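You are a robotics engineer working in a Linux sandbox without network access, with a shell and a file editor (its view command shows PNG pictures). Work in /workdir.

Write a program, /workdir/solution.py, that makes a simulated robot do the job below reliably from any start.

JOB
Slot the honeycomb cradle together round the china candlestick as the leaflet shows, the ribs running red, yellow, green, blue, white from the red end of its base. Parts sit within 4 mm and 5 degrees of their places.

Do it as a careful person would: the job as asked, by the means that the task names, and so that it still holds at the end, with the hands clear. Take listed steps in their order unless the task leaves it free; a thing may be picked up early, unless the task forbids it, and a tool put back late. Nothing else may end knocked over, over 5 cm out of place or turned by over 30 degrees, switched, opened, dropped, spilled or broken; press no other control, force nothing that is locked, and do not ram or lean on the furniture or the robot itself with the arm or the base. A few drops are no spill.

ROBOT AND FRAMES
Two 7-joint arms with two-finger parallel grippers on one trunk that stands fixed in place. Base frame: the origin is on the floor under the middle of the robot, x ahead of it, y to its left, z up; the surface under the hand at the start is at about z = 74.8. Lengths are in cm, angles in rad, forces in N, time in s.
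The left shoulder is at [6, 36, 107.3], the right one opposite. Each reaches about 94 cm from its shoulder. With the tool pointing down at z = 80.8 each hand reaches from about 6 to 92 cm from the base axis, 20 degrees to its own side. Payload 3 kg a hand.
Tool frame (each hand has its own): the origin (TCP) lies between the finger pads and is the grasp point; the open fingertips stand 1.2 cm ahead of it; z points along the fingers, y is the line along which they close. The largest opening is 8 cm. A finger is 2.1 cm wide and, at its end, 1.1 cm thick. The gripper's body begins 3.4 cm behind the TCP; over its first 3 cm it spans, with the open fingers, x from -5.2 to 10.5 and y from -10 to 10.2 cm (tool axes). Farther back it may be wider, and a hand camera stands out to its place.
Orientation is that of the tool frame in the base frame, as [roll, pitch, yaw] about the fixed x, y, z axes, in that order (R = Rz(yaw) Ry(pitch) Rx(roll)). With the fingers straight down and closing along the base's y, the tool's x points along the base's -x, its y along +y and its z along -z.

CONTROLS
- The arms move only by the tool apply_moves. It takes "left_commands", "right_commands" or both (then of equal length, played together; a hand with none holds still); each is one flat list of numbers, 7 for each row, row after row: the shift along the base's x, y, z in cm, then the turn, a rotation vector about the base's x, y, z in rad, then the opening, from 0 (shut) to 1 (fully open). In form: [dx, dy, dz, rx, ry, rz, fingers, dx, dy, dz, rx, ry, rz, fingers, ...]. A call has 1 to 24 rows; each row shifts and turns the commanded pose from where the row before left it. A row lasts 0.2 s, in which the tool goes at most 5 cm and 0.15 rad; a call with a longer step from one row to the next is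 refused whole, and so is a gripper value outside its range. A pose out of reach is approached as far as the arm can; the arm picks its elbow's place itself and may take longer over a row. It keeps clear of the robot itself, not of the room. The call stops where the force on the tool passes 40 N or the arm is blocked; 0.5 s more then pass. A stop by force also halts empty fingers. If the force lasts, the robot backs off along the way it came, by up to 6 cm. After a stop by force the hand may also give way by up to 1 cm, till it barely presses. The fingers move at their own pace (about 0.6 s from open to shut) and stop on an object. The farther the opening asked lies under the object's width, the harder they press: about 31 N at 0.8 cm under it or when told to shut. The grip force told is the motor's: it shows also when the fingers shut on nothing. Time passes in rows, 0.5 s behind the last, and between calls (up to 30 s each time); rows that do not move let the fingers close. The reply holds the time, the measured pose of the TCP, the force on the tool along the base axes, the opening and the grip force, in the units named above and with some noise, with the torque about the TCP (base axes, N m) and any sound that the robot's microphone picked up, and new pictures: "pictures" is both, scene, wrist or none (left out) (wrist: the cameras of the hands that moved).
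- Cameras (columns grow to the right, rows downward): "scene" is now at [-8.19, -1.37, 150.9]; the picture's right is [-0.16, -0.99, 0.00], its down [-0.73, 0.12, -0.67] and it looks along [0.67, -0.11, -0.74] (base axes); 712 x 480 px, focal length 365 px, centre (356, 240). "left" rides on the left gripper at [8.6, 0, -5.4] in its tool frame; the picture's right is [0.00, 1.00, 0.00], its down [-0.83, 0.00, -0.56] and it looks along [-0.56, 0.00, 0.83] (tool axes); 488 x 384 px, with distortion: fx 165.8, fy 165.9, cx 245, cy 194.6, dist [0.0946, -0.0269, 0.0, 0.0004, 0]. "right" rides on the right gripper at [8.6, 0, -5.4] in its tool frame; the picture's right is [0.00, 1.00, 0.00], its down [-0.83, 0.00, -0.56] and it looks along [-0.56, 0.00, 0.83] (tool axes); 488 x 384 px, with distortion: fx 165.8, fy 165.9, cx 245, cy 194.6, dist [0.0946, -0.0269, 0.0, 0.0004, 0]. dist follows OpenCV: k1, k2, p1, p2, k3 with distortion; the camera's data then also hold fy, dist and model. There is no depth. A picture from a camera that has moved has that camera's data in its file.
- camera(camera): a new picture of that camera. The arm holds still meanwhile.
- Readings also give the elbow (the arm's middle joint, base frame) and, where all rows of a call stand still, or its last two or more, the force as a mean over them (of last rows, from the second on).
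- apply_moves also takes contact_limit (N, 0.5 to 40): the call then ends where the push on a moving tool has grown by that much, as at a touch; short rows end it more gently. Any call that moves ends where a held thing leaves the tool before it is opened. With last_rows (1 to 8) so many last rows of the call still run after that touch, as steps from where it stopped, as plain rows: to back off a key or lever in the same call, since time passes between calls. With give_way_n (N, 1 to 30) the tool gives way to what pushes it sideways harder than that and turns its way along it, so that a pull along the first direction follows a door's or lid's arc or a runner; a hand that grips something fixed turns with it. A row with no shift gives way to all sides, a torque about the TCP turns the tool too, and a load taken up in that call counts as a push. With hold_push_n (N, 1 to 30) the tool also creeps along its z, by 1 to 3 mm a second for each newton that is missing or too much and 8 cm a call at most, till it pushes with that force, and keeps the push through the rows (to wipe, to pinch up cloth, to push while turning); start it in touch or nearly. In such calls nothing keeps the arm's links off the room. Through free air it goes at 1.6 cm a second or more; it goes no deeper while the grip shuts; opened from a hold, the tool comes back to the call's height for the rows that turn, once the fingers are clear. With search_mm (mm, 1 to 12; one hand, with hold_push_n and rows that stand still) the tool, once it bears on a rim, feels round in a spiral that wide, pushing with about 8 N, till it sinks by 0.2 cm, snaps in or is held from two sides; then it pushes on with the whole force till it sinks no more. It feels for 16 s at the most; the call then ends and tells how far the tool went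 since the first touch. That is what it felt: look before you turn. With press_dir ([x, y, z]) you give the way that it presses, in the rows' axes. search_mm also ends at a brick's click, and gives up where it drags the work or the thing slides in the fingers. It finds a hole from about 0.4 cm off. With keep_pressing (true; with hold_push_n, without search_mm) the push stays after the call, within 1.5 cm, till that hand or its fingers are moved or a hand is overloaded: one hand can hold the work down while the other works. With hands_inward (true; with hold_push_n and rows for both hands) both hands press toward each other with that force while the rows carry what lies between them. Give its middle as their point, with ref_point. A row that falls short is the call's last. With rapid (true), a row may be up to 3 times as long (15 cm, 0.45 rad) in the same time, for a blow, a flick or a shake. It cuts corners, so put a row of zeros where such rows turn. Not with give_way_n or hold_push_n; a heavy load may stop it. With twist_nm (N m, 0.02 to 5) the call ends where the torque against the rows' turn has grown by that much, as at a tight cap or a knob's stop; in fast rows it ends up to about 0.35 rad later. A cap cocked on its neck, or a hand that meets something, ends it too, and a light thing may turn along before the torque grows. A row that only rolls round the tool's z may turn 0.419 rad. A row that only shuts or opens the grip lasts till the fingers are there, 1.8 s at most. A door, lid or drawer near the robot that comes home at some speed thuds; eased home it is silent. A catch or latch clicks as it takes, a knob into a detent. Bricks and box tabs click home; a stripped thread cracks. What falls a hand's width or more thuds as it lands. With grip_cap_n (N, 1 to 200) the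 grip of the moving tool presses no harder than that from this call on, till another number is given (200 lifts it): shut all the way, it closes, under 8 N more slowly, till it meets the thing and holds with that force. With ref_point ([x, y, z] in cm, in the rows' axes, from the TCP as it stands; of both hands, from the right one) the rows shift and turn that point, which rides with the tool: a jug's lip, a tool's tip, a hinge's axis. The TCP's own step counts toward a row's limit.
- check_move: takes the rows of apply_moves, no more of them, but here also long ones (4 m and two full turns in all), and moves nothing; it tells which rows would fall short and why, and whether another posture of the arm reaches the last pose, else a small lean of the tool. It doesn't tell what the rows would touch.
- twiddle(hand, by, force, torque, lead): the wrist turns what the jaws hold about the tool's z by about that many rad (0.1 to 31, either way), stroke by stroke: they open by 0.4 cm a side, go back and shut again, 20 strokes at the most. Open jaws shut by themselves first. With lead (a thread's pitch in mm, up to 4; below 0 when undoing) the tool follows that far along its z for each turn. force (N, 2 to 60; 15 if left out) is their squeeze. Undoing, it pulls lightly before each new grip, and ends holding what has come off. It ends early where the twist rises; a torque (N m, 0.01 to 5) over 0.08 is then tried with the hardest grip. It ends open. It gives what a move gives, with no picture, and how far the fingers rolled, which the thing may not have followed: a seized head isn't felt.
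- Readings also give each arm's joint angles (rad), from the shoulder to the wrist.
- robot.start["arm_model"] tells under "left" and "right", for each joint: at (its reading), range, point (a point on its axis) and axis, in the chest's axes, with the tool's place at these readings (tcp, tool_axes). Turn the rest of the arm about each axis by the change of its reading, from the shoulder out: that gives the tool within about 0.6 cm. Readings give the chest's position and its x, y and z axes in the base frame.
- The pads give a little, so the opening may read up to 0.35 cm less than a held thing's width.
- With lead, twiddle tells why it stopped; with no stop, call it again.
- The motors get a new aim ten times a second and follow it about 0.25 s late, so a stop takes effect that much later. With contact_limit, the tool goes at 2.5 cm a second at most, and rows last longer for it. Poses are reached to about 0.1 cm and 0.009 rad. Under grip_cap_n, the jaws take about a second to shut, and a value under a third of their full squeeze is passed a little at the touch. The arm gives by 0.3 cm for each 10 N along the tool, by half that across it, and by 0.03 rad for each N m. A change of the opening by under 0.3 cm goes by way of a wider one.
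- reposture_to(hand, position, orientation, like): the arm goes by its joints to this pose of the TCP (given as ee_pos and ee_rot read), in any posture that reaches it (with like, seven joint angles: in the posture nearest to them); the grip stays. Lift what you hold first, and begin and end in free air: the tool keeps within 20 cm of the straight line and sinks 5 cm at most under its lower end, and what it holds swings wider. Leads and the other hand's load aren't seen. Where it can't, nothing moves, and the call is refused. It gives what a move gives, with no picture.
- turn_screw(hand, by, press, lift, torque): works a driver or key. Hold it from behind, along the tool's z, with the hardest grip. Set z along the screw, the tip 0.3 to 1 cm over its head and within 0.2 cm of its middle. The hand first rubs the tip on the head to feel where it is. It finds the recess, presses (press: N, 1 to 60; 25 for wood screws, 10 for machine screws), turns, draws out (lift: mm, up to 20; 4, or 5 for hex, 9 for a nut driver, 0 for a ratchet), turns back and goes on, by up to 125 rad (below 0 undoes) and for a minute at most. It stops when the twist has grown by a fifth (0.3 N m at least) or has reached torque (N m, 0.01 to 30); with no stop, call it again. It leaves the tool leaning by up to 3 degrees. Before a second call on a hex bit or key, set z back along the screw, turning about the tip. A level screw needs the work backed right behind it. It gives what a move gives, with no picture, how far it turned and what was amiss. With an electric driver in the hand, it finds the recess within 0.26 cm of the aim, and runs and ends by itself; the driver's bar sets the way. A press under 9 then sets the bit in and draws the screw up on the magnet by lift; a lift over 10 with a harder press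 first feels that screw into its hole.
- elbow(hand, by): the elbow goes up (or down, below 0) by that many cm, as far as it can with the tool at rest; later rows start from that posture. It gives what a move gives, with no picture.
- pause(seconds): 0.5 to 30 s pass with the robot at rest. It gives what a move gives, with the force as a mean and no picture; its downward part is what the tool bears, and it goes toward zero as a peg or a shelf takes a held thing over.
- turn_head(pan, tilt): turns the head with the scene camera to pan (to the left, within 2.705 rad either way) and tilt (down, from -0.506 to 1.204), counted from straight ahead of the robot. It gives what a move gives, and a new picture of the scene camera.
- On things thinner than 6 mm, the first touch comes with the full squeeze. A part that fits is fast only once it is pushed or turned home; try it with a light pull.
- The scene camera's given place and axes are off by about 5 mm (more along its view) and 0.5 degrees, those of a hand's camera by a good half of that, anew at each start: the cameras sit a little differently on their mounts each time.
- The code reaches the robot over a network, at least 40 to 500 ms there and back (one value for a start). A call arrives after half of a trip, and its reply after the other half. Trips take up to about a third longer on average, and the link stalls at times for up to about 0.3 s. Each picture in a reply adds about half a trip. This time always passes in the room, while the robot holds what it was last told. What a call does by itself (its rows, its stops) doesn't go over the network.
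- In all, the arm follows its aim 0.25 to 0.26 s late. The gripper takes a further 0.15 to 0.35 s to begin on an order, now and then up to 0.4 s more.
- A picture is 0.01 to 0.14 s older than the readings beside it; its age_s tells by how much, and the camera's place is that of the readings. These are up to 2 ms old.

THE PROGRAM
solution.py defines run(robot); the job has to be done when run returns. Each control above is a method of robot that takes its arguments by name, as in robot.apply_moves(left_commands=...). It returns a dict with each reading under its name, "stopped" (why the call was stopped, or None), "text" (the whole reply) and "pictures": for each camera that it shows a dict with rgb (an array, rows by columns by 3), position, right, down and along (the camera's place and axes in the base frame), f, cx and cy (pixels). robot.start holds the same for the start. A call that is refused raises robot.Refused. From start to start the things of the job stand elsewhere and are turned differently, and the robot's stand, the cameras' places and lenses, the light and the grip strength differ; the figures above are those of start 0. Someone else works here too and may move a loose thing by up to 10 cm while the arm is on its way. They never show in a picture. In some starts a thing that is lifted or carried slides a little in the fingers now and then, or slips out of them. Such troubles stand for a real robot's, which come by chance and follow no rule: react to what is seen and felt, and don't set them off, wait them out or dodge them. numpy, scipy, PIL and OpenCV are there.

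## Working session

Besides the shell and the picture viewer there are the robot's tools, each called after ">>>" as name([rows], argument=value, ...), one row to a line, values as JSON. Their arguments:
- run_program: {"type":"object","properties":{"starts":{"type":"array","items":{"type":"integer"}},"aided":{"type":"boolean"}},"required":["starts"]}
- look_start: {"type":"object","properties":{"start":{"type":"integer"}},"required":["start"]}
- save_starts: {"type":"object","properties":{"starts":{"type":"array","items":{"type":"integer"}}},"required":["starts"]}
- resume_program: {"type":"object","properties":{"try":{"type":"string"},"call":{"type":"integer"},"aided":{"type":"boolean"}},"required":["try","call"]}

Start 0 reads:
time_s: 0.0
left_ee_pos: [57.25, 20.02, 108.67]
left_ee_rot: [3.141, 0.0, -3.142]
left_ft_force: [-0.3, -0.8, -0.2]
left_ft_torque: [-0.01, -0.01, 0.0]
left_grip_width: 8.02
left_gripper_force: 0.1
left_joint angles: [0.209, -0.044, 0.091, 2.08, 0.003, 1.105, 0.3]
left_elbow: [12.53, 33.64, 139.11]
right_ee_pos: [53.03, -27.77, 104.1]
right_ee_rot: [3.142, 0.0, -3.141]
right_ft_force: [-0.7, -0.5, -0.1]
right_ft_torque: [-0.02, 0.0, 0.01]
right_grip_width: 8.01
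right_gripper_force: 0.1
right_joint angles: [0.094, -0.175, 0.077, 2.349, 0.016, 0.965, 0.161]
right_elbow: [8.54, -34.92, 139.72]
chest position: [0.01, 0.0, 107.3]
chest axes: [[1.0, 0.0004, 0.0], [-0.0004, 1.0, 0.0], [0.0, 0.0, 1.0]]
head pan, tilt: [-0.164, 0.831]
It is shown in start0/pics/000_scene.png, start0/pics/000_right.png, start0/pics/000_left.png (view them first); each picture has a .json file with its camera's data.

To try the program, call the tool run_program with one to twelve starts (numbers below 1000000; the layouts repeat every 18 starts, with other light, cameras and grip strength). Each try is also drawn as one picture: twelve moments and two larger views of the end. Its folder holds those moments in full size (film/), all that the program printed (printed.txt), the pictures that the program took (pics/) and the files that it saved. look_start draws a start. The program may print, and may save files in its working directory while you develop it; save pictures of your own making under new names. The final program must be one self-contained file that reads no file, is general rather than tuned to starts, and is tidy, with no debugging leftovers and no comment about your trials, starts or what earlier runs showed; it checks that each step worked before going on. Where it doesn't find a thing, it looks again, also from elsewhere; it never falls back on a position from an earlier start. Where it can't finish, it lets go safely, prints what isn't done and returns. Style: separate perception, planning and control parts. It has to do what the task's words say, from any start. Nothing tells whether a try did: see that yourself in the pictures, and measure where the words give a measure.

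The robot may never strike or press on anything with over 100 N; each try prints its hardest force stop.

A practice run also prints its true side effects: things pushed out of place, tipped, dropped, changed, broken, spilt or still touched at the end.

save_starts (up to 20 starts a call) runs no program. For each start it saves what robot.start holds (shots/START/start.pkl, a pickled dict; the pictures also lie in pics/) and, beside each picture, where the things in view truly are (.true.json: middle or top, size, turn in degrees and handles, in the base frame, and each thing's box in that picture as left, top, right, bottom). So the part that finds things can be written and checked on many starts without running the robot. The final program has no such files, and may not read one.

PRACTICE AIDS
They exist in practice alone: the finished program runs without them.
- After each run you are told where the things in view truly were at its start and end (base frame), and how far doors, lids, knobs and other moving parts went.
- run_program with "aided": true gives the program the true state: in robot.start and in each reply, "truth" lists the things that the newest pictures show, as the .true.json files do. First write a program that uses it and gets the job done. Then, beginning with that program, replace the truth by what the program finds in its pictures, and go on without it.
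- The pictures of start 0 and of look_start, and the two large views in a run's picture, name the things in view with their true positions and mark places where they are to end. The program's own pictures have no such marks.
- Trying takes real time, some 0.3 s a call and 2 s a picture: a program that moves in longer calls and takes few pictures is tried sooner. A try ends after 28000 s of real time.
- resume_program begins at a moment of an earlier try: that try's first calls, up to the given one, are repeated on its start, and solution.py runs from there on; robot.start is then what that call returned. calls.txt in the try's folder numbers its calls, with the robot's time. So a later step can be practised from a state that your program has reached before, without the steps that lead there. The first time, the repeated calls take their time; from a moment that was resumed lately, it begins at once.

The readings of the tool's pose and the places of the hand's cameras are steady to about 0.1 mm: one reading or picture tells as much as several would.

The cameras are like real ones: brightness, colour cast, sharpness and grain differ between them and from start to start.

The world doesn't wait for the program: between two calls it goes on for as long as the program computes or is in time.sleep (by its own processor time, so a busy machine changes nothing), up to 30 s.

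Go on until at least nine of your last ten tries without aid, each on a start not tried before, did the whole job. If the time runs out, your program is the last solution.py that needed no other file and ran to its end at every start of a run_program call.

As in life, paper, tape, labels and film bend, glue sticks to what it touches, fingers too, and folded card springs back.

```bash
cd /workdir; ls -laR . | head -50; cat start0/pics/*.json; nproc; free -g; python3 -V; pip list 2>/dev/null
```

```text
.:
total 16
drwxr-xr-x  4 agent agent 4096 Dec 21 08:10 .
drwxr-xr-x 22 root  root  4096 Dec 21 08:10 ..
drwxr-xr-x  2 agent agent 4096 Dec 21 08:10 pics
drwxr-xr-x  3 agent agent 4096 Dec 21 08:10 start0

./pics:
total 8
drwxr-xr-x 2 agent agent 4096 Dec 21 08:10 .
drwxr-xr-x 4 agent agent 4096 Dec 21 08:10 ..

./start0:
total 12
drwxr-xr-x 3 agent agent 4096 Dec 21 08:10 .
drwxr-xr-x 4 agent agent 4096 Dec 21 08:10 ..
drwxr-xr-x 2 agent agent 4096 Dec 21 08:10 pics

./start0/pics:
total 1008
drwxr-xr-x 2 agent agent   4096 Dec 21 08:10 .
drwxr-xr-x 3 agent agent   4096 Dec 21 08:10 ..
-rw-r--r-- 1 agent agent    268 Jan  1  1970 000_left.json
-rw-r--r-- 1 agent agent 249152 Jan  1  1970 000_left.png
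-rw-r--r-- 1 agent agent    267 Jan  1  1970 000_right.json
-rw-r--r-- 1 agent agent 266551 Jan  1  1970 000_right.png
-rw-r--r-- 1 agent agent    196 Jan  1  1970 000_scene.json
-rw-r--r-- 1 agent agent 490004 Jan  1  1970 000_scene.png
{"position": [48.75, 19.94, 114.09], "right": [-0.0014, 1.0, 0.0008], "down": [0.8265, 0.0006, 0.5629], "along": [0.5629, 0.0015, -0.8265], "f": 165.8, "cx": 245.0, "cy": 194.6, "fy": 165.9, "dist": [0.0946, -0.0269, 0.0, 0.0004, 0], "model": "radial", "age_s": 0.026}{"position": [44.43, -27.9, 109.63], "right": [-0.0014, 1.0, 0.0009], "down": [0.8267, 0.0006, 0.5628], "along": [0.5628, 0.0015, -0.8267], "f": 165.8, "cx": 245.0, "cy": 194.6, "fy": 165.9, "dist": [0.0946, -0.0269, 0.0, 0.0004, 0], "model": "radial", "age_s": 0.04}{"position": [-8.19, -1.37, 150.9], "right": [-0.1635, -0.9865, 0.0], "down": [-0.7285, 0.1208, -0.6743], "along": [0.6653, -0.1103, -0.7384], "f": 364.7, "cx": 356.0, "cy": 240.0, "age_s": 0.043}2
               total        used        free      shared  buff/cache   available
Mem:               3           0           3           0           0           3
Swap:              0           0           0
Python 3.13.15
```

View /workdir/start0/pics/000_scene.png

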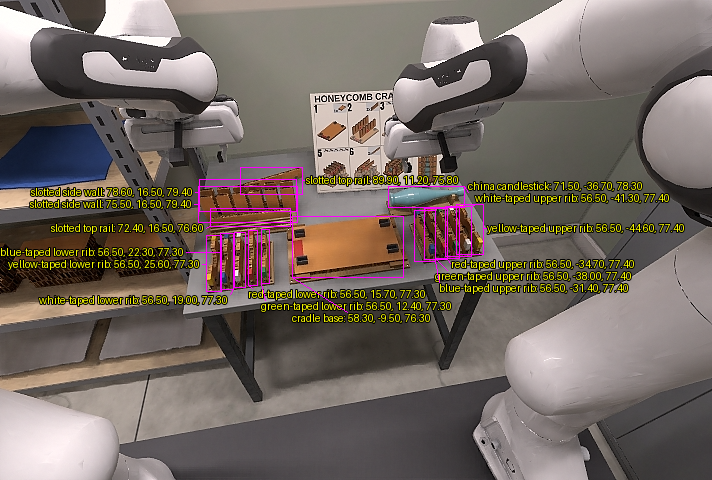

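View /workdir/start0/pics/000_right.png

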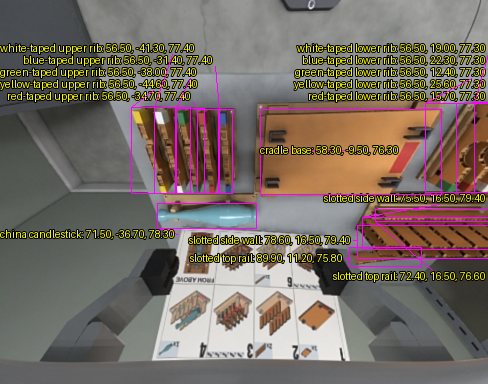

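View /workdir/start0/pics/000_left.png

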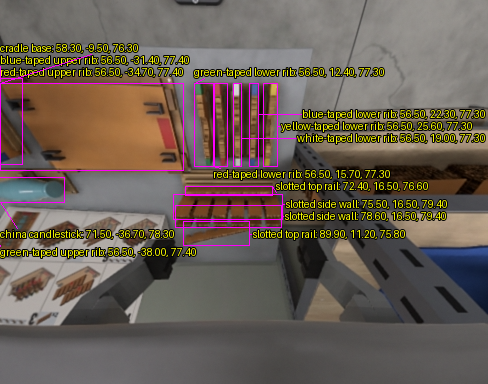

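>>> save_starts(starts=[0,1,2,3,4,5,6,7,8,9,10,11,12,13,14,15,16,17])

```text
shots/0: start.pkl, pics/000_scene.true.json, pics/000_right.true.json, pics/000_left.true.json
shots/1: start.pkl, pics/000_scene.true.json, pics/000_right.true.json, pics/000_left.true.json
shots/2: start.pkl, pics/000_scene.true.json, pics/000_right.true.json, pics/000_left.true.json
shots/3: start.pkl, pics/000_scene.true.json, pics/000_right.true.json, pics/000_left.true.json
shots/4: start.pkl, pics/000_scene.true.json, pics/000_right.true.json, pics/000_left.true.json
shots/5: start.pkl, pics/000_scene.true.json, pics/000_right.true.json, pics/000_left.true.json
shots/6: start.pkl, pics/000_scene.true.json, pics/000_right.true.json, pics/000_left.true.json
shots/7: start.pkl, pics/000_scene.true.json, pics/000_right.true.json, pics/000_left.true.json
shots/8: start.pkl, pics/000_scene.true.json, pics/000_right.true.json, pics/000_left.true.json
shots/9: start.pkl, pics/000_scene.true.json, pics/000_right.true.json, pics/000_left.true.json
shots/10: start.pkl, pics/000_scene.true.json, pics/000_right.true.json, pics/000_left.true.json
shots/11: start.pkl, pics/000_scene.true.json, pics/000_right.true.json, pics/000_left.true.json
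shots/12: start.pkl, pics/000_scene.true.json, pics/000_right.true.json, pics/000_left.true.json
shots/13: start.pkl, pics/000_scene.true.json, pics/000_right.true.json, pics/000_left.true.json
shots/14: start.pkl, pics/000_scene.true.json, pics/000_right.true.json, pics/000_left.true.json
shots/15: start.pkl, pics/000_scene.true.json, pics/000_right.true.json, pics/000_left.true.json
shots/16: start.pkl, pics/000_scene.true.json, pics/000_right.true.json, pics/000_left.true.json
shots/17: start.pkl, pics/000_scene.true.json, pics/000_right.true.json, pics/000_left.true.json
```

```bash
cd /workdir; ls -R shots/0; cat shots/0/pics/000_scene.true.json; echo; python3 -c "
import pickle
d=pickle.load(open('shots/0/start.pkl','rb'))
for k,v in d.items():
    if k=='pictures':
        for c,p in v.items(): print(c,{a:(b if a!='rgb' else b.shape) for a,b in p.items()})
    else: print(k,':',v)
"; python3 -c "import cv2, scipy, numpy, PIL; print(cv2.__version__, scipy.__version__, numpy.__version__, PIL.__version__)"; python3 -c "import matplotlib"; python3 -c "import mujoco"; which gcc g++
```

```text
shots/0:
pics
start.pkl

shots/0/pics:
000_left.json
000_left.png
000_left.true.json
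000_right.json
000_right.png
000_right.true.json
000_scene.json
000_scene.png
000_scene.true.json
{"time_s": 0.0, "things": [{"name": "slotted side wall", "centre": [75.5, 16.5, 79.4], "size": [26.6, 1.0, 9.2], "yaw": -90.0, "tilt": 0, "foot_top_z": [74.8, 84.0], "box": [198, 186, 297, 222]}, {"name": "slotted top rail", "centre": [89.9, 11.2, 75.8], "size": [22.4, 1.0, 3.6], "yaw": 107.0, "tilt": 0, "foot_top_z": [74.0, 77.6], "box": [240, 167, 302, 194]}, {"name": "slotted side wall", "centre": [78.6, 16.5, 79.4], "size": [26.6, 1.0, 9.2], "yaw": -90.0, "tilt": 0, "foot_top_z": [74.8, 84.0], "box": [199, 179, 296, 211]}, {"name": "slotted top rail", "centre": [72.4, 16.5, 76.6], "size": [22.4, 1.0, 3.6], "yaw": -90.0, "tilt": 0, "foot_top_z": [74.8, 78.4], "box": [210, 208, 290, 226]}, {"name": "red-taped lower rib", "centre": [56.5, 15.7, 77.3], "size": [15.0, 1.0, 5.0], "yaw": 0.0, "tilt": 0, "foot_top_z": [74.8, 79.8], "box": [248, 230, 257, 285]}, {"name": "yellow-taped lower rib", "centre": [56.5, 25.6, 77.3], "size": [15.0, 1.0, 5.0], "yaw": 0.0, "tilt": 0, "foot_top_z": [74.8, 79.8], "box": [206, 235, 221, 291]}, {"name": "green-taped lower rib", "centre": [56.5, 12.4, 77.3], "size": [15.0, 1.0, 5.0], "yaw": 0.0, "tilt": 0, "foot_top_z": [74.8, 79.8], "box": [261, 229, 269, 283]}, {"name": "blue-taped lower rib", "centre": [56.5, 22.3, 77.3], "size": [15.0, 1.0, 5.0], "yaw": 0.0, "tilt": 0, "foot_top_z": [74.8, 79.8], "box": [220, 233, 233, 289]}, {"name": "white-taped lower rib", "centre": [56.5, 19.0, 77.3], "size": [15.0, 1.0, 5.0], "yaw": 0.0, "tilt": 0, "foot_top_z": [74.8, 79.8], "box": [234, 232, 245, 287]}, {"name": "red-taped upper rib", "centre": [56.5, -34.7, 77.4], "size": [15.0, 1.0, 5.2], "yaw": 0.0, "tilt": 0, "foot_top_z": [74.8, 80.0], "box": [424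, 208, 447, 259]}, {"name": "yellow-taped upper rib", "centre": [56.5, -44.6, 77.4], "size": [15.0, 1.0, 5.2], "yaw": 0.0, "tilt": 0, "foot_top_z": [74.8, 80.0], "box": [456, 204, 483, 254]}, {"name": "green-taped upper rib", "centre": [56.5, -38.0, 77.4], "size": [15.0, 1.0, 5.2], "yaw": 0.0, "tilt": 0, "foot_top_z": [74.8, 80.0], "box": [435, 207, 459, 258]}, {"name": "blue-taped upper rib", "centre": [56.5, -31.4, 77.4], "size": [15.0, 1.0, 5.2], "yaw": 0.0, "tilt": 0, "foot_top_z": [74.8, 80.0], "box": [414, 210, 435, 261]}, {"name": "white-taped upper rib", "centre": [56.5, -41.3, 77.4], "size": [15.0, 1.0, 5.2], "yaw": 0.0, "tilt": 0, "foot_top_z": [74.8, 80.0], "box": [445, 206, 471, 256]}, {"name": "china candlestick", "centre": [71.5, -36.7, 78.3], "size": [5.8, 5.8, 23.0], "yaw": -9.0, "tilt": 90, "foot_top_z": [75.4, 81.2], "box": [388, 186, 464, 207]}, {"name": "cradle base", "centre": [58.3, -9.5, 76.3], "size": [29.0, 17.0, 3.1], "yaw": -90.0, "tilt": 0, "foot_top_z": [74.8, 77.9], "box": [292, 216, 403, 277]}]}
stopped : None
text : time_s: 0.0
left_ee_pos: [57.25, 20.02, 108.67]
left_ee_rot: [3.141, 0.0, -3.142]
left_ft_force: [-0.3, -0.8, -0.2]
left_ft_torque: [-0.01, -0.01, 0.0]
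left_grip_width: 8.02
left_gripper_force: 0.1
left_joint angles: [0.209, -0.044, 0.091, 2.08, 0.003, 1.105, 0.3]
left_elbow: [12.53, 33.64, 139.11]
right_ee_pos: [53.03, -27.77, 104.1]
right_ee_rot: [3.142, 0.0, -3.141]
right_ft_force: [-0.7, -0.5, -0.1]
right_ft_torque: [-0.02, 0.0, 0.01]
right_grip_width: 8.01
right_gripper_force: 0.1
right_joint angles: [0.094, -0.175, 0.077, 2.349, 0.016, 0.965, 0.161]
right_elbow: [8.54, -34.92, 139.72]
chest position: [0.01, 0.0, 107.3]
chest axes: [[1.0, 0.0004, 0.0], [-0.0004, 1.0, 0.0], [0.0, 0.0, 1.0]]
head pan, tilt: [-0.164, 0.831]
time_s : 0.0
left_ee_pos : [57.25, 20.02, 108.67]
left_ee_rot : [3.141, 0.0, -3.142]
left_ft_force : [-0.3, -0.8, -0.2]
left_ft_torque : [-0.01, -0.01, 0.0]
left_grip_width : 8.02
left_gripper_force : 0.1
left_joint angles : [0.209, -0.044, 0.091, 2.08, 0.003, 1.105, 0.3]
left_elbow : [12.53, 33.64, 139.11]
right_ee_pos : [53.03, -27.77, 104.1]
right_ee_rot : [3.142, 0.0, -3.141]
right_ft_force : [-0.7, -0.5, -0.1]
right_ft_torque : [-0.02, 0.0, 0.01]
right_grip_width : 8.01
right_gripper_force : 0.1
right_joint angles : [0.094, -0.175, 0.077, 2.349, 0.016, 0.965, 0.161]
right_elbow : [8.54, -34.92, 139.72]
chest position : [0.01, 0.0, 107.3]
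chest axes : [[1.0, 0.0004, 0.0], [-0.0004, 1.0, 0.0], [0.0, 0.0, 1.0]]
head pan, tilt : [-0.164, 0.831]
scene {'position': array([ -8.19,  -1.37, 150.9 ]), 'right': array([-0.1635, -0.9865,  0.    ]), 'down': array([-0.7285,  0.1208, -0.6743]), 'along': array([ 0.6653, -0.1103, -0.7384]), 'f': 364.7, 'cx': 356.0, 'cy': 240.0, 'age_s': 0.043, 'rgb': (480, 712, 3)}
right {'position': array([ 44.43, -27.9 , 109.63]), 'right': array([-1.4e-03,  1.0e+00,  9.0e-04]), 'down': array([8.267e-01, 6.000e-04, 5.628e-01]), 'along': array([ 0.5628,  0.0015, -0.8267]), 'f': 165.8, 'cx': 245.0, 'cy': 194.6, 'fy': 165.9, 'dist': array([ 0.0946, -0.0269,  0.    ,  0.0004,  0.    ]), 'model': 'radial', 'age_s': 0.04, 'rgb': (384, 488, 3)}
left {'position': array([ 48.75,  19.94, 114.09]), 'right': array([-1.4e-03,  1.0e+00,  8.0e-04]), 'down': array([8.265e-01, 6.000e-04, 5.629e-01]), 'along': array([ 0.5629,  0.0015, -0.8265]), 'f': 165.8, 'cx': 245.0, 'cy': 194.6, 'fy': 165.9, 'dist': array([ 0.0946, -0.0269,  0.    ,  0.0004,  0.    ]), 'model': 'radial', 'age_s': 0.026, 'rgb': (384, 488, 3)}
arm_model : {'left': {'at': [0.20979, -0.04328, 0.09163, 2.07956, 0.00436, 1.10497, 0.29967], 'range': [[-2.86234, 2.86234], [-1.72788, 1.72788], [-2.86234, 2.86234], [0.10472, 3.03687], [-2.86234, 2.86234], [-0.57596, 3.12414], [-3.64774, 2.07694]], 'point': [[6.0, 36.0, 0.0], [6.0, 36.0, 0.0], [4.66, 36.28, 31.57], [12.54, 33.84, 31.93], [48.85, 22.59, 22.05], [48.85, 22.59, 22.05], [57.26, 20.0, 11.35]], 'axis': [[0.0, 0.0, -1.0], [0.2082, 0.9781, 0.0], [0.0423, -0.009, -0.9991], [0.2967, 0.955, 0.004], [-0.8538, 0.2634, 0.4491], [0.2949, 0.9555, 0.0001], [-0.0002, 0.0, 1.0]], 'slides': [False, False, False, False, False, False, False], 'tcp': [57.26, 20.0, 1.35], 'tool_axes': [[-1.0, -0.0004,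 -0.0002], [-0.0004, 1.0, 0.0], [0.0002, 0.0, -1.0]]}, 'right': {'at': [0.09355, -0.17471, 0.07732, 2.34991, 0.01641, 0.96569, 0.16005], 'range': [[-2.86234, 2.86234], [-1.72788, 1.72788], [-2.86234, 2.86234], [0.10472, 3.03687], [-2.86234, 2.86234], [-0.57596, 3.12414], [-3.64774, 2.07694]], 'point': [[6.0, -36.0, 0.0], [6.0, -36.0, 0.0], [0.53, -36.51, 31.12], [8.54, -35.12, 32.55], [44.33, -29.2, 17.49], [44.33, -29.2, 17.49], [53.02, -27.79, 6.8]], 'axis': [[0.0, 0.0, 1.0], [-0.0934, 0.9956, 0.0], [-0.173, -0.0162, 0.9848], [-0.1688, 0.9856, -0.0134], [0.812, 0.1313, -0.5687], [-0.1596, 0.9872, 0.0], [0.0001, 0.0001, -1.0]], 'slides': [False, False, False, False, False, False, False], 'tcp': [53.02, -27.79, -3.2], 'tool_axes': [[-1.0, -0.0003, -0.0001], [-0.0003, 1.0, 0.0001], [0.0001, 0.0001, -1.0]]}}
4.12.0 1.16.1 2.3.5 12.3.0Traceback (most recent call last):
  File "<string>", line 1, in <module>
    import matplotlib
ModuleNotFoundError: No module named 'matplotlib'
which: no gcc in (/usr/local/sbin:/usr/local/bin:/usr/sbin:/usr/bin:/sbin:/bin)
which: no g++ in (/usr/local/sbin:/usr/local/bin:/usr/sbin:/usr/bin:/sbin:/bin)
```

View /workdir/shots/0/pics/000_scene.png

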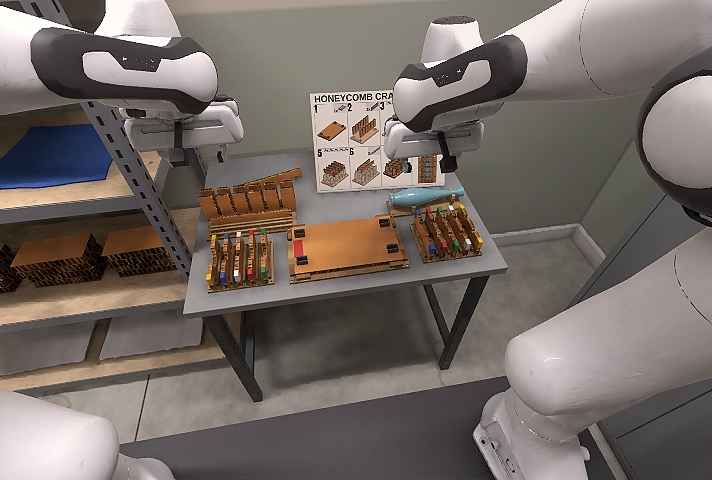

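```bash
cd /workdir; python3 -c "
import json
for s in range(18):
    t={}
    print('--- start',s)
    seen=set()
    for c in ['scene','left','right']:
        d=json.load(open(f'shots/{s}/pics/000_{c}.true.json'))
        for x in d['things']:
            k=(x['name'],tuple(x['centre']))
            if k in seen: continue
            seen.add(k)
            t.setdefault(x['name'],[]).append(x)
    for n in sorted(t):
        if 'rib' in n: continue
        for x in t[n]: print('  ',n,x['centre'],x['size'],x['yaw'],x['tilt'])
    for k in ['lower','upper']:
        print('  ',k,[(n[0],x['centre'][:2],x['yaw']) for n in t if k in n for x in t[n]], [x['size'] for n in t if k in n for x in t[n]][0])
"
```

```text
--- start 0
   china candlestick [71.5, -36.7, 78.3] [5.8, 5.8, 23.0] -9.0 90
   cradle base [58.3, -9.5, 76.3] [29.0, 17.0, 3.1] -90.0 0
   slotted side wall [75.5, 16.5, 79.4] [26.6, 1.0, 9.2] -90.0 0
   slotted side wall [78.6, 16.5, 79.4] [26.6, 1.0, 9.2] -90.0 0
   slotted top rail [89.9, 11.2, 75.8] [22.4, 1.0, 3.6] 107.0 0
   slotted top rail [72.4, 16.5, 76.6] [22.4, 1.0, 3.6] -90.0 0
   lower [('r', [56.5, 15.7], 0.0), ('y', [56.5, 25.6], 0.0), ('g', [56.5, 12.4], 0.0), ('b', [56.5, 22.3], 0.0), ('w', [56.5, 19.0], 0.0)] [15.0, 1.0, 5.0]
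   upper [('r', [56.5, -34.7], 0.0), ('y', [56.5, -44.6], 0.0), ('g', [56.5, -38.0], 0.0), ('b', [56.5, -31.4], 0.0), ('w', [56.5, -41.3], 0.0)] [15.0, 1.0, 5.2]
--- start 1
   china candlestick [81.5, -41.7, 78.3] [5.8, 5.8, 23.0] -9.0 90
   cradle base [68.3, -14.5, 76.3] [29.0, 17.0, 3.1] -90.0 0
   slotted side wall [85.5, 11.5, 79.4] [26.6, 1.0, 9.2] -90.0 0
   slotted side wall [88.6, 11.5, 79.4] [26.6, 1.0, 9.2] -90.0 0
   slotted top rail [79.3, 11.5, 76.6] [22.4, 1.0, 3.6] -90.0 0
   slotted top rail [82.4, 11.5, 76.6] [22.4, 1.0, 3.6] -90.0 0
   lower [('r', [66.5, 10.7], 0.0), ('y', [66.5, 20.6], 0.0), ('g', [66.5, 7.4], 0.0), ('b', [66.5, 17.3], 0.0), ('w', [66.5, 14.0], 0.0)] [15.0, 1.0, 5.0]
   upper [('r', [66.5, -39.7], 0.0), ('y', [66.5, -49.6], 0.0), ('g', [66.5, -43.0], 0.0), ('b', [66.5, -36.4], 0.0), ('w', [66.5, -46.3], 0.0)] [15.0, 1.0, 5.2]
--- start 2
   china candlestick [76.5, -36.7, 78.3] [5.8, 5.8, 23.0] -9.0 90
   cradle base [63.3, -9.5, 76.3] [29.0, 17.0, 3.1] -90.0 0
   slotted side wall [80.6, 16.5, 79.4] [26.6, 1.0, 9.2] -90.0 0
   slotted side wall [83.7, 16.5, 79.4] [26.6, 1.0, 9.2] -90.0 0
   slotted top rail [74.4, 16.5, 76.6] [22.4, 1.0, 3.6] -90.0 0
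   slotted top rail [77.5, 16.5, 76.6] [22.4, 1.0, 3.6] -90.0 0
   lower [('r', [61.5, 15.7], 0.0), ('y', [61.5, 25.6], 0.0), ('g', [61.5, 12.4], 0.0), ('b', [61.5, 22.3], 0.0), ('w', [61.5, 19.0], 0.0)] [15.0, 1.0, 5.0]
   upper [('r', [61.5, -34.7], 0.0), ('y', [61.5, -44.6], 0.0), ('g', [61.5, -38.0], 0.0), ('b', [61.5, -31.4], 0.0), ('w', [61.5, -41.3], 0.0)] [15.0, 1.0, 5.2]
--- start 3
   china candlestick [71.5, -26.7, 78.3] [5.8, 5.8, 23.0] -9.0 90
   cradle base [58.3, 0.5, 76.3] [29.0, 17.0, 3.1] -90.0 0
   slotted side wall [75.5, 26.5, 79.4] [26.6, 1.0, 9.2] -90.0 0
   slotted side wall [78.6, 26.5, 79.4] [26.6, 1.0, 9.2] -90.0 0
   slotted top rail [74.5, 0.7, 75.8] [22.4, 1.0, 3.6] 74.0 0
   slotted top rail [60.9, 39.9, 75.8] [22.4, 1.0, 3.6] -174.0 0
   lower [('r', [56.5, 25.7], 0.0), ('y', [56.5, 35.6], 0.0), ('g', [56.5, 22.4], 0.0), ('b', [56.5, 32.3], 0.0), ('w', [56.5, 29.0], 0.0)] [15.0, 1.0, 5.0]
   upper [('r', [56.5, -24.7], 0.0), ('y', [56.5, -34.6], 0.0), ('g', [56.5, -28.0], 0.0), ('b', [56.5, -21.4], 0.0), ('w', [56.5, -31.3], 0.0)] [15.0, 1.0, 5.2]
--- start 4
   china candlestick [81.5, -31.7, 78.3] [5.8, 5.8, 23.0] -9.0 90
   cradle base [68.3, -4.5, 76.3] [29.0, 17.0, 3.1] -90.0 0
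   slotted side wall [85.5, 21.5, 79.4] [26.6, 1.0, 9.2] -90.0 0
   slotted side wall [88.6, 21.5, 79.4] [26.6, 1.0, 9.2] -90.0 0
   slotted top rail [79.3, 21.5, 76.6] [22.4, 1.0, 3.6] -90.0 0
   slotted top rail [82.4, 21.5, 76.6] [22.4, 1.0, 3.6] -90.0 0
   lower [('r', [66.5, 20.7], 0.0), ('y', [66.5, 30.6], 0.0), ('g', [66.5, 17.4], 0.0), ('b', [66.5, 27.3], 0.0), ('w', [66.5, 24.0], 0.0)] [15.0, 1.0, 5.0]
   upper [('r', [66.5, -29.7], 0.0), ('y', [66.5, -39.6], 0.0), ('g', [66.5, -33.0], 0.0), ('b', [66.5, -26.4], 0.0), ('w', [66.5, -36.3], 0.0)] [15.0, 1.0, 5.2]
--- start 5
   china candlestick [71.5, -36.7, 78.3] [5.8, 5.8, 23.0] -9.0 90
   cradle base [58.3, -9.5, 76.3] [29.0, 17.0, 3.1] -90.0 0
   slotted side wall [75.6, 16.5, 79.4] [26.6, 1.0, 9.2] -90.0 0
   slotted side wall [78.7, 16.5, 79.4] [26.6, 1.0, 9.2] -90.0 0
   slotted top rail [69.4, 16.5, 76.6] [22.4, 1.0, 3.6] -90.0 0
   slotted top rail [72.5, 16.5, 76.6] [22.4, 1.0, 3.6] -90.0 0
   lower [('r', [56.5, 15.7], 0.0), ('y', [56.5, 25.6], 0.0), ('g', [56.5, 12.4], 0.0), ('b', [56.5, 22.3], 0.0), ('w', [56.5, 19.0], 0.0)] [15.0, 1.0, 5.0]
   upper [('r', [56.5, -34.7], 0.0), ('y', [56.5, -44.6], 0.0), ('g', [56.5, -38.0], 0.0), ('b', [56.5, -31.4], 0.0), ('w', [56.5, -41.3], 0.0)] [15.0, 1.0, 5.2]
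--- start 6
   china candlestick [76.5, -26.7, 78.3] [5.8, 5.8, 23.0] -9.0 90
   cradle base [63.3, 0.5, 76.3] [29.0, 17.0, 3.1] -90.0 0
   slotted side wall [80.5, 26.5, 79.4] [26.6, 1.0, 9.2] -90.0 0
   slotted side wall [83.6, 26.5, 79.4] [26.6, 1.0, 9.2] -90.0 0
   slotted top rail [74.3, 26.5, 76.6] [22.4, 1.0, 3.6] -90.0 0
   slotted top rail [78.8, -0.1, 75.8] [22.4, 1.0, 3.6] -91.0 0
   lower [('r', [61.5, 25.7], 0.0), ('y', [61.5, 35.6], 0.0), ('g', [61.5, 22.4], 0.0), ('b', [61.5, 32.3], 0.0), ('w', [61.5, 29.0], 0.0)] [15.0, 1.0, 5.0]
   upper [('r', [61.5, -24.7], 0.0), ('y', [61.5, -34.6], 0.0), ('g', [61.5, -28.0], 0.0), ('b', [61.5, -21.4], 0.0), ('w', [61.5, -31.3], 0.0)] [15.0, 1.0, 5.2]
--- start 7
   china candlestick [81.5, -36.7, 78.3] [5.8, 5.8, 23.0] -9.0 90
   cradle base [68.3, -9.5, 76.3] [29.0, 17.0, 3.1] -90.0 0
   slotted side wall [85.6, 16.5, 79.4] [26.6, 1.0, 9.2] -90.0 0
   slotted side wall [88.7, 16.5, 79.4] [26.6, 1.0, 9.2] -90.0 0
   slotted top rail [79.4, 16.5, 76.6] [22.4, 1.0, 3.6] -90.0 0
   slotted top rail [82.5, 16.5, 76.6] [22.4, 1.0, 3.6] -90.0 0
   lower [('r', [66.5, 15.7], 0.0), ('y', [66.5, 25.6], 0.0), ('g', [66.5, 12.4], 0.0), ('b', [66.5, 22.3], 0.0), ('w', [66.5, 19.0], 0.0)] [15.0, 1.0, 5.0]
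   upper [('r', [66.5, -34.7], 0.0), ('y', [66.5, -44.6], 0.0), ('g', [66.5, -38.0], 0.0), ('b', [66.5, -31.4], 0.0), ('w', [66.5, -41.3], 0.0)] [15.0, 1.0, 5.2]
--- start 8
   china candlestick [71.5, -36.7, 78.3] [5.8, 5.8, 23.0] -9.0 90
   cradle base [58.3, -9.5, 76.3] [29.0, 17.0, 3.1] -90.0 0
   slotted side wall [75.5, 16.5, 79.4] [26.6, 1.0, 9.2] -90.0 0
   slotted side wall [78.6, 16.5, 79.4] [26.6, 1.0, 9.2] -90.0 0
   slotted top rail [77.7, -15.3, 75.8] [22.4, 1.0, 3.6] 84.0 0
   slotted top rail [72.4, 16.5, 76.6] [22.4, 1.0, 3.6] -90.0 0
   lower [('r', [56.5, 15.7], 0.0), ('y', [56.5, 25.6], 0.0), ('g', [56.5, 12.4], 0.0), ('b', [56.5, 22.3], 0.0), ('w', [56.5, 19.0], 0.0)] [15.0, 1.0, 5.0]
   upper [('r', [56.5, -34.7], 0.0), ('y', [56.5, -44.6], 0.0), ('g', [56.5, -38.0], 0.0), ('b', [56.5, -31.4], 0.0), ('w', [56.5, -41.3], 0.0)] [15.0, 1.0, 5.2]
--- start 9
   china candlestick [81.5, -36.7, 78.3] [5.8, 5.8, 23.0] -9.0 90
   cradle base [68.3, -9.5, 76.3] [29.0, 17.0, 3.1] -90.0 0
   slotted side wall [85.5, 16.5, 79.4] [26.6, 1.0, 9.2] -90.0 0
   slotted side wall [88.6, 16.5, 79.4] [26.6, 1.0, 9.2] -90.0 0
   slotted top rail [79.3, 16.5, 76.6] [22.4, 1.0, 3.6] -90.0 0
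   slotted top rail [82.4, 16.5, 76.6] [22.4, 1.0, 3.6] -90.0 0
   lower [('r', [66.5, 15.7], 0.0), ('y', [66.5, 25.6], 0.0), ('g', [66.5, 12.4], 0.0), ('b', [66.5, 22.3], 0.0), ('w', [66.5, 19.0], 0.0)] [15.0, 1.0, 5.0]
   upper [('r', [66.5, -34.7], 0.0), ('y', [66.5, -44.6], 0.0), ('g', [66.5, -38.0], 0.0), ('b', [66.5, -31.4], 0.0), ('w', [66.5, -41.3], 0.0)] [15.0, 1.0, 5.2]
--- start 10
   china candlestick [76.5, -26.7, 78.3] [5.8, 5.8, 23.0] -9.0 90
   cradle base [63.3, 0.5, 76.3] [29.0, 17.0, 3.1] -90.0 0
   slotted side wall [80.5, 26.5, 79.4] [26.6, 1.0, 9.2] -90.0 0
   slotted side wall [83.6, 26.5, 79.4] [26.6, 1.0, 9.2] -90.0 0
   slotted top rail [74.3, 26.5, 76.6] [22.4, 1.0, 3.6] -90.0 0
   slotted top rail [77.4, 26.5, 76.6] [22.4, 1.0, 3.6] -90.0 0
   lower [('r', [61.5, 25.7], 0.0), ('y', [61.5, 35.6], 0.0), ('g', [61.5, 22.4], 0.0), ('b', [61.5, 32.3], 0.0), ('w', [61.5, 29.0], 0.0)] [15.0, 1.0, 5.0]
   upper [('r', [61.5, -24.7], 0.0), ('y', [61.5, -34.6], 0.0), ('g', [61.5, -28.0], 0.0), ('b', [61.5, -21.4], 0.0), ('w', [61.5, -31.3], 0.0)] [15.0, 1.0, 5.2]
--- start 11
   china candlestick [56.5, -26.7, 78.3] [5.8, 5.8, 23.0] -9.0 90
   leaflet [75.4, -16.7, 87.3] [42.0, 19.3, 26.5] -84.0 0
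   slotted side wall [60.5, 26.5, 79.4] [26.6, 1.0, 9.2] -90.0 0
   slotted side wall [63.6, 26.5, 79.4] [26.6, 1.0, 9.2] -90.0 0
   slotted top rail [54.3, 26.5, 76.6] [22.4, 1.0, 3.6] -90.0 0
   slotted top rail [77.9, 22.5, 75.8] [22.4, 1.0, 3.6] 91.0 0
   lower [('r', [41.5, 25.7], 0.0), ('y', [41.5, 35.6], 0.0), ('g', [41.5, 22.4], 0.0), ('b', [41.5, 32.3], 0.0), ('w', [41.5, 29.0], 0.0)] [15.0, 1.0, 5.0]
   upper [('r', [41.5, -24.7], 0.0), ('y', [41.5, -34.6], 0.0), ('g', [41.5, -28.0], 0.0), ('b', [41.5, -21.4], 0.0), ('w', [41.5, -31.3], 0.0)] [15.0, 1.0, 5.2]
--- start 12
   china candlestick [81.5, -36.7, 78.3] [5.8, 5.8, 23.0] -9.0 90
   cradle base [68.3, -9.5, 76.3] [29.0, 17.0, 3.1] -90.0 0
   slotted side wall [85.5, 16.5, 79.4] [26.6, 1.0, 9.2] -90.0 0
   slotted side wall [88.6, 16.5, 79.4] [26.6, 1.0, 9.2] -90.0 0
   slotted top rail [79.3, 16.5, 76.6] [22.4, 1.0, 3.6] -90.0 0
   slotted top rail [82.4, 16.5, 76.6] [22.4, 1.0, 3.6] -90.0 0
   lower [('r', [66.5, 15.7], 0.0), ('y', [66.5, 25.6], 0.0), ('g', [66.5, 12.4], 0.0), ('b', [66.5, 22.3], 0.0), ('w', [66.5, 19.0], 0.0)] [15.0, 1.0, 5.0]
   upper [('r', [66.5, -34.7], 0.0), ('y', [66.5, -44.6], 0.0), ('g', [66.5, -38.0], 0.0), ('b', [66.5, -31.4], 0.0), ('w', [66.5, -41.3], 0.0)] [15.0, 1.0, 5.2]
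--- start 13
   china candlestick [71.5, -36.7, 78.3] [5.8, 5.8, 23.0] -9.0 90
   cradle base [58.3, -9.5, 76.3] [29.0, 17.0, 3.1] -90.0 0
   slotted side wall [75.6, 16.5, 79.4] [26.6, 1.0, 9.2] -90.0 0
   slotted side wall [78.7, 16.5, 79.4] [26.6, 1.0, 9.2] -90.0 0
   slotted top rail [69.4, 16.5, 76.6] [22.4, 1.0, 3.6] -90.0 0
   slotted top rail [72.5, 16.5, 76.6] [22.4, 1.0, 3.6] -90.0 0
   lower [('r', [56.5, 15.7], 0.0), ('y', [56.5, 25.6], 0.0), ('g', [56.5, 12.4], 0.0), ('b', [56.5, 22.3], 0.0), ('w', [56.5, 19.0], 0.0)] [15.0, 1.0, 5.0]
   upper [('r', [56.5, -34.7], 0.0), ('y', [56.5, -44.6], 0.0), ('g', [56.5, -38.0], 0.0), ('b', [56.5, -31.4], 0.0), ('w', [56.5, -41.3], 0.0)] [15.0, 1.0, 5.2]
--- start 14
   china candlestick [76.5, -41.7, 78.3] [5.8, 5.8, 23.0] -9.0 90
   cradle base [63.3, -14.5, 76.3] [29.0, 17.0, 3.1] -90.0 0
   slotted side wall [80.6, 11.5, 79.4] [26.6, 1.0, 9.2] -90.0 0
   slotted side wall [83.7, 11.5, 79.4] [26.6, 1.0, 9.2] -90.0 0
   slotted top rail [74.4, 11.5, 76.6] [22.4, 1.0, 3.6] -90.0 0
   slotted top rail [77.5, 11.5, 76.6] [22.4, 1.0, 3.6] -90.0 0
   lower [('r', [61.5, 10.7], 0.0), ('y', [61.5, 20.6], 0.0), ('g', [61.5, 7.4], 0.0), ('b', [61.5, 17.3], 0.0), ('w', [61.5, 14.0], 0.0)] [15.0, 1.0, 5.0]
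   upper [('r', [61.5, -39.7], 0.0), ('y', [61.5, -49.6], 0.0), ('g', [61.5, -43.0], 0.0), ('b', [61.5, -36.4], 0.0), ('w', [61.5, -46.3], 0.0)] [15.0, 1.0, 5.2]
--- start 15
   china candlestick [76.5, -31.7, 78.3] [5.8, 5.8, 23.0] -9.0 90
   cradle base [63.3, -4.5, 76.3] [29.0, 17.0, 3.1] -90.0 0
   slotted side wall [80.5, 21.5, 79.4] [26.6, 1.0, 9.2] -90.0 0
   slotted side wall [83.6, 21.5, 79.4] [26.6, 1.0, 9.2] -90.0 0
   slotted top rail [74.3, 21.5, 76.6] [22.4, 1.0, 3.6] -90.0 0
   slotted top rail [77.4, 21.5, 76.6] [22.4, 1.0, 3.6] -90.0 0
   lower [('r', [61.5, 20.7], 0.0), ('y', [61.5, 30.6], 0.0), ('g', [61.5, 17.4], 0.0), ('b', [61.5, 27.3], 0.0), ('w', [61.5, 24.0], 0.0)] [15.0, 1.0, 5.0]
   upper [('r', [61.5, -29.7], 0.0), ('y', [61.5, -39.6], 0.0), ('g', [61.5, -33.0], 0.0), ('b', [61.5, -26.4], 0.0), ('w', [61.5, -36.3], 0.0)] [15.0, 1.0, 5.2]
--- start 16
   china candlestick [81.5, -26.7, 78.3] [5.8, 5.8, 23.0] -9.0 90
   cradle base [68.3, 0.5, 76.3] [29.0, 17.0, 3.1] -90.0 0
   slotted side wall [85.5, 26.5, 79.4] [26.6, 1.0, 9.2] -90.0 0
   slotted side wall [88.6, 26.5, 79.4] [26.6, 1.0, 9.2] -90.0 0
   slotted top rail [79.3, 26.5, 76.6] [22.4, 1.0, 3.6] -90.0 0
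   slotted top rail [82.4, 26.5, 76.6] [22.4, 1.0, 3.6] -90.0 0
   lower [('r', [66.5, 25.7], 0.0), ('y', [66.5, 35.6], 0.0), ('g', [66.5, 22.4], 0.0), ('b', [66.5, 32.3], 0.0), ('w', [66.5, 29.0], 0.0)] [15.0, 1.0, 5.0]
   upper [('r', [66.5, -24.7], 0.0), ('y', [66.5, -34.6], 0.0), ('g', [66.5, -28.0], 0.0), ('b', [66.5, -21.4], 0.0), ('w', [66.5, -31.3], 0.0)] [15.0, 1.0, 5.2]
--- start 17
   china candlestick [71.5, -26.7, 78.3] [5.8, 5.8, 23.0] -9.0 90
   cradle base [58.3, 0.5, 76.3] [29.0, 17.0, 3.1] -90.0 0
   slotted side wall [75.5, 26.5, 79.4] [26.6, 1.0, 9.2] -90.0 0
   slotted side wall [78.6, 26.5, 79.4] [26.6, 1.0, 9.2] -90.0 0
   slotted top rail [69.3, 26.5, 76.6] [22.4, 1.0, 3.6] -90.0 0
   slotted top rail [72.4, 26.5, 76.6] [22.4, 1.0, 3.6] -90.0 0
   lower [('r', [56.5, 25.7], 0.0), ('y', [56.5, 35.6], 0.0), ('g', [56.5, 22.4], 0.0), ('b', [56.5, 32.3], 0.0), ('w', [56.5, 29.0], 0.0)] [15.0, 1.0, 5.0]
   upper [('r', [56.5, -24.7], 0.0), ('y', [56.5, -34.6], 0.0), ('g', [56.5, -28.0], 0.0), ('b', [56.5, -21.4], 0.0), ('w', [56.5, -31.3], 0.0)] [15.0, 1.0, 5.2]
```

```bash
cd /workdir; mkdir -p v; python3 -c "
import cv2,numpy as np
for g in range(3):
    ims=[]
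    for s in range(g*6,g*6+6):
        im=cv2.imread(f'shots/{s}/pics/000_scene.png')
        cv2.putText(im,str(s),(10,30),0,1,(0,0,255),2)
        ims.append(im)
    cv2.imwrite(f'v/sc{g}.png',np.vstack([np.hstack(ims[i:i+2]) for i in (0,2,4)]))
"
```

```text
(no output)
```

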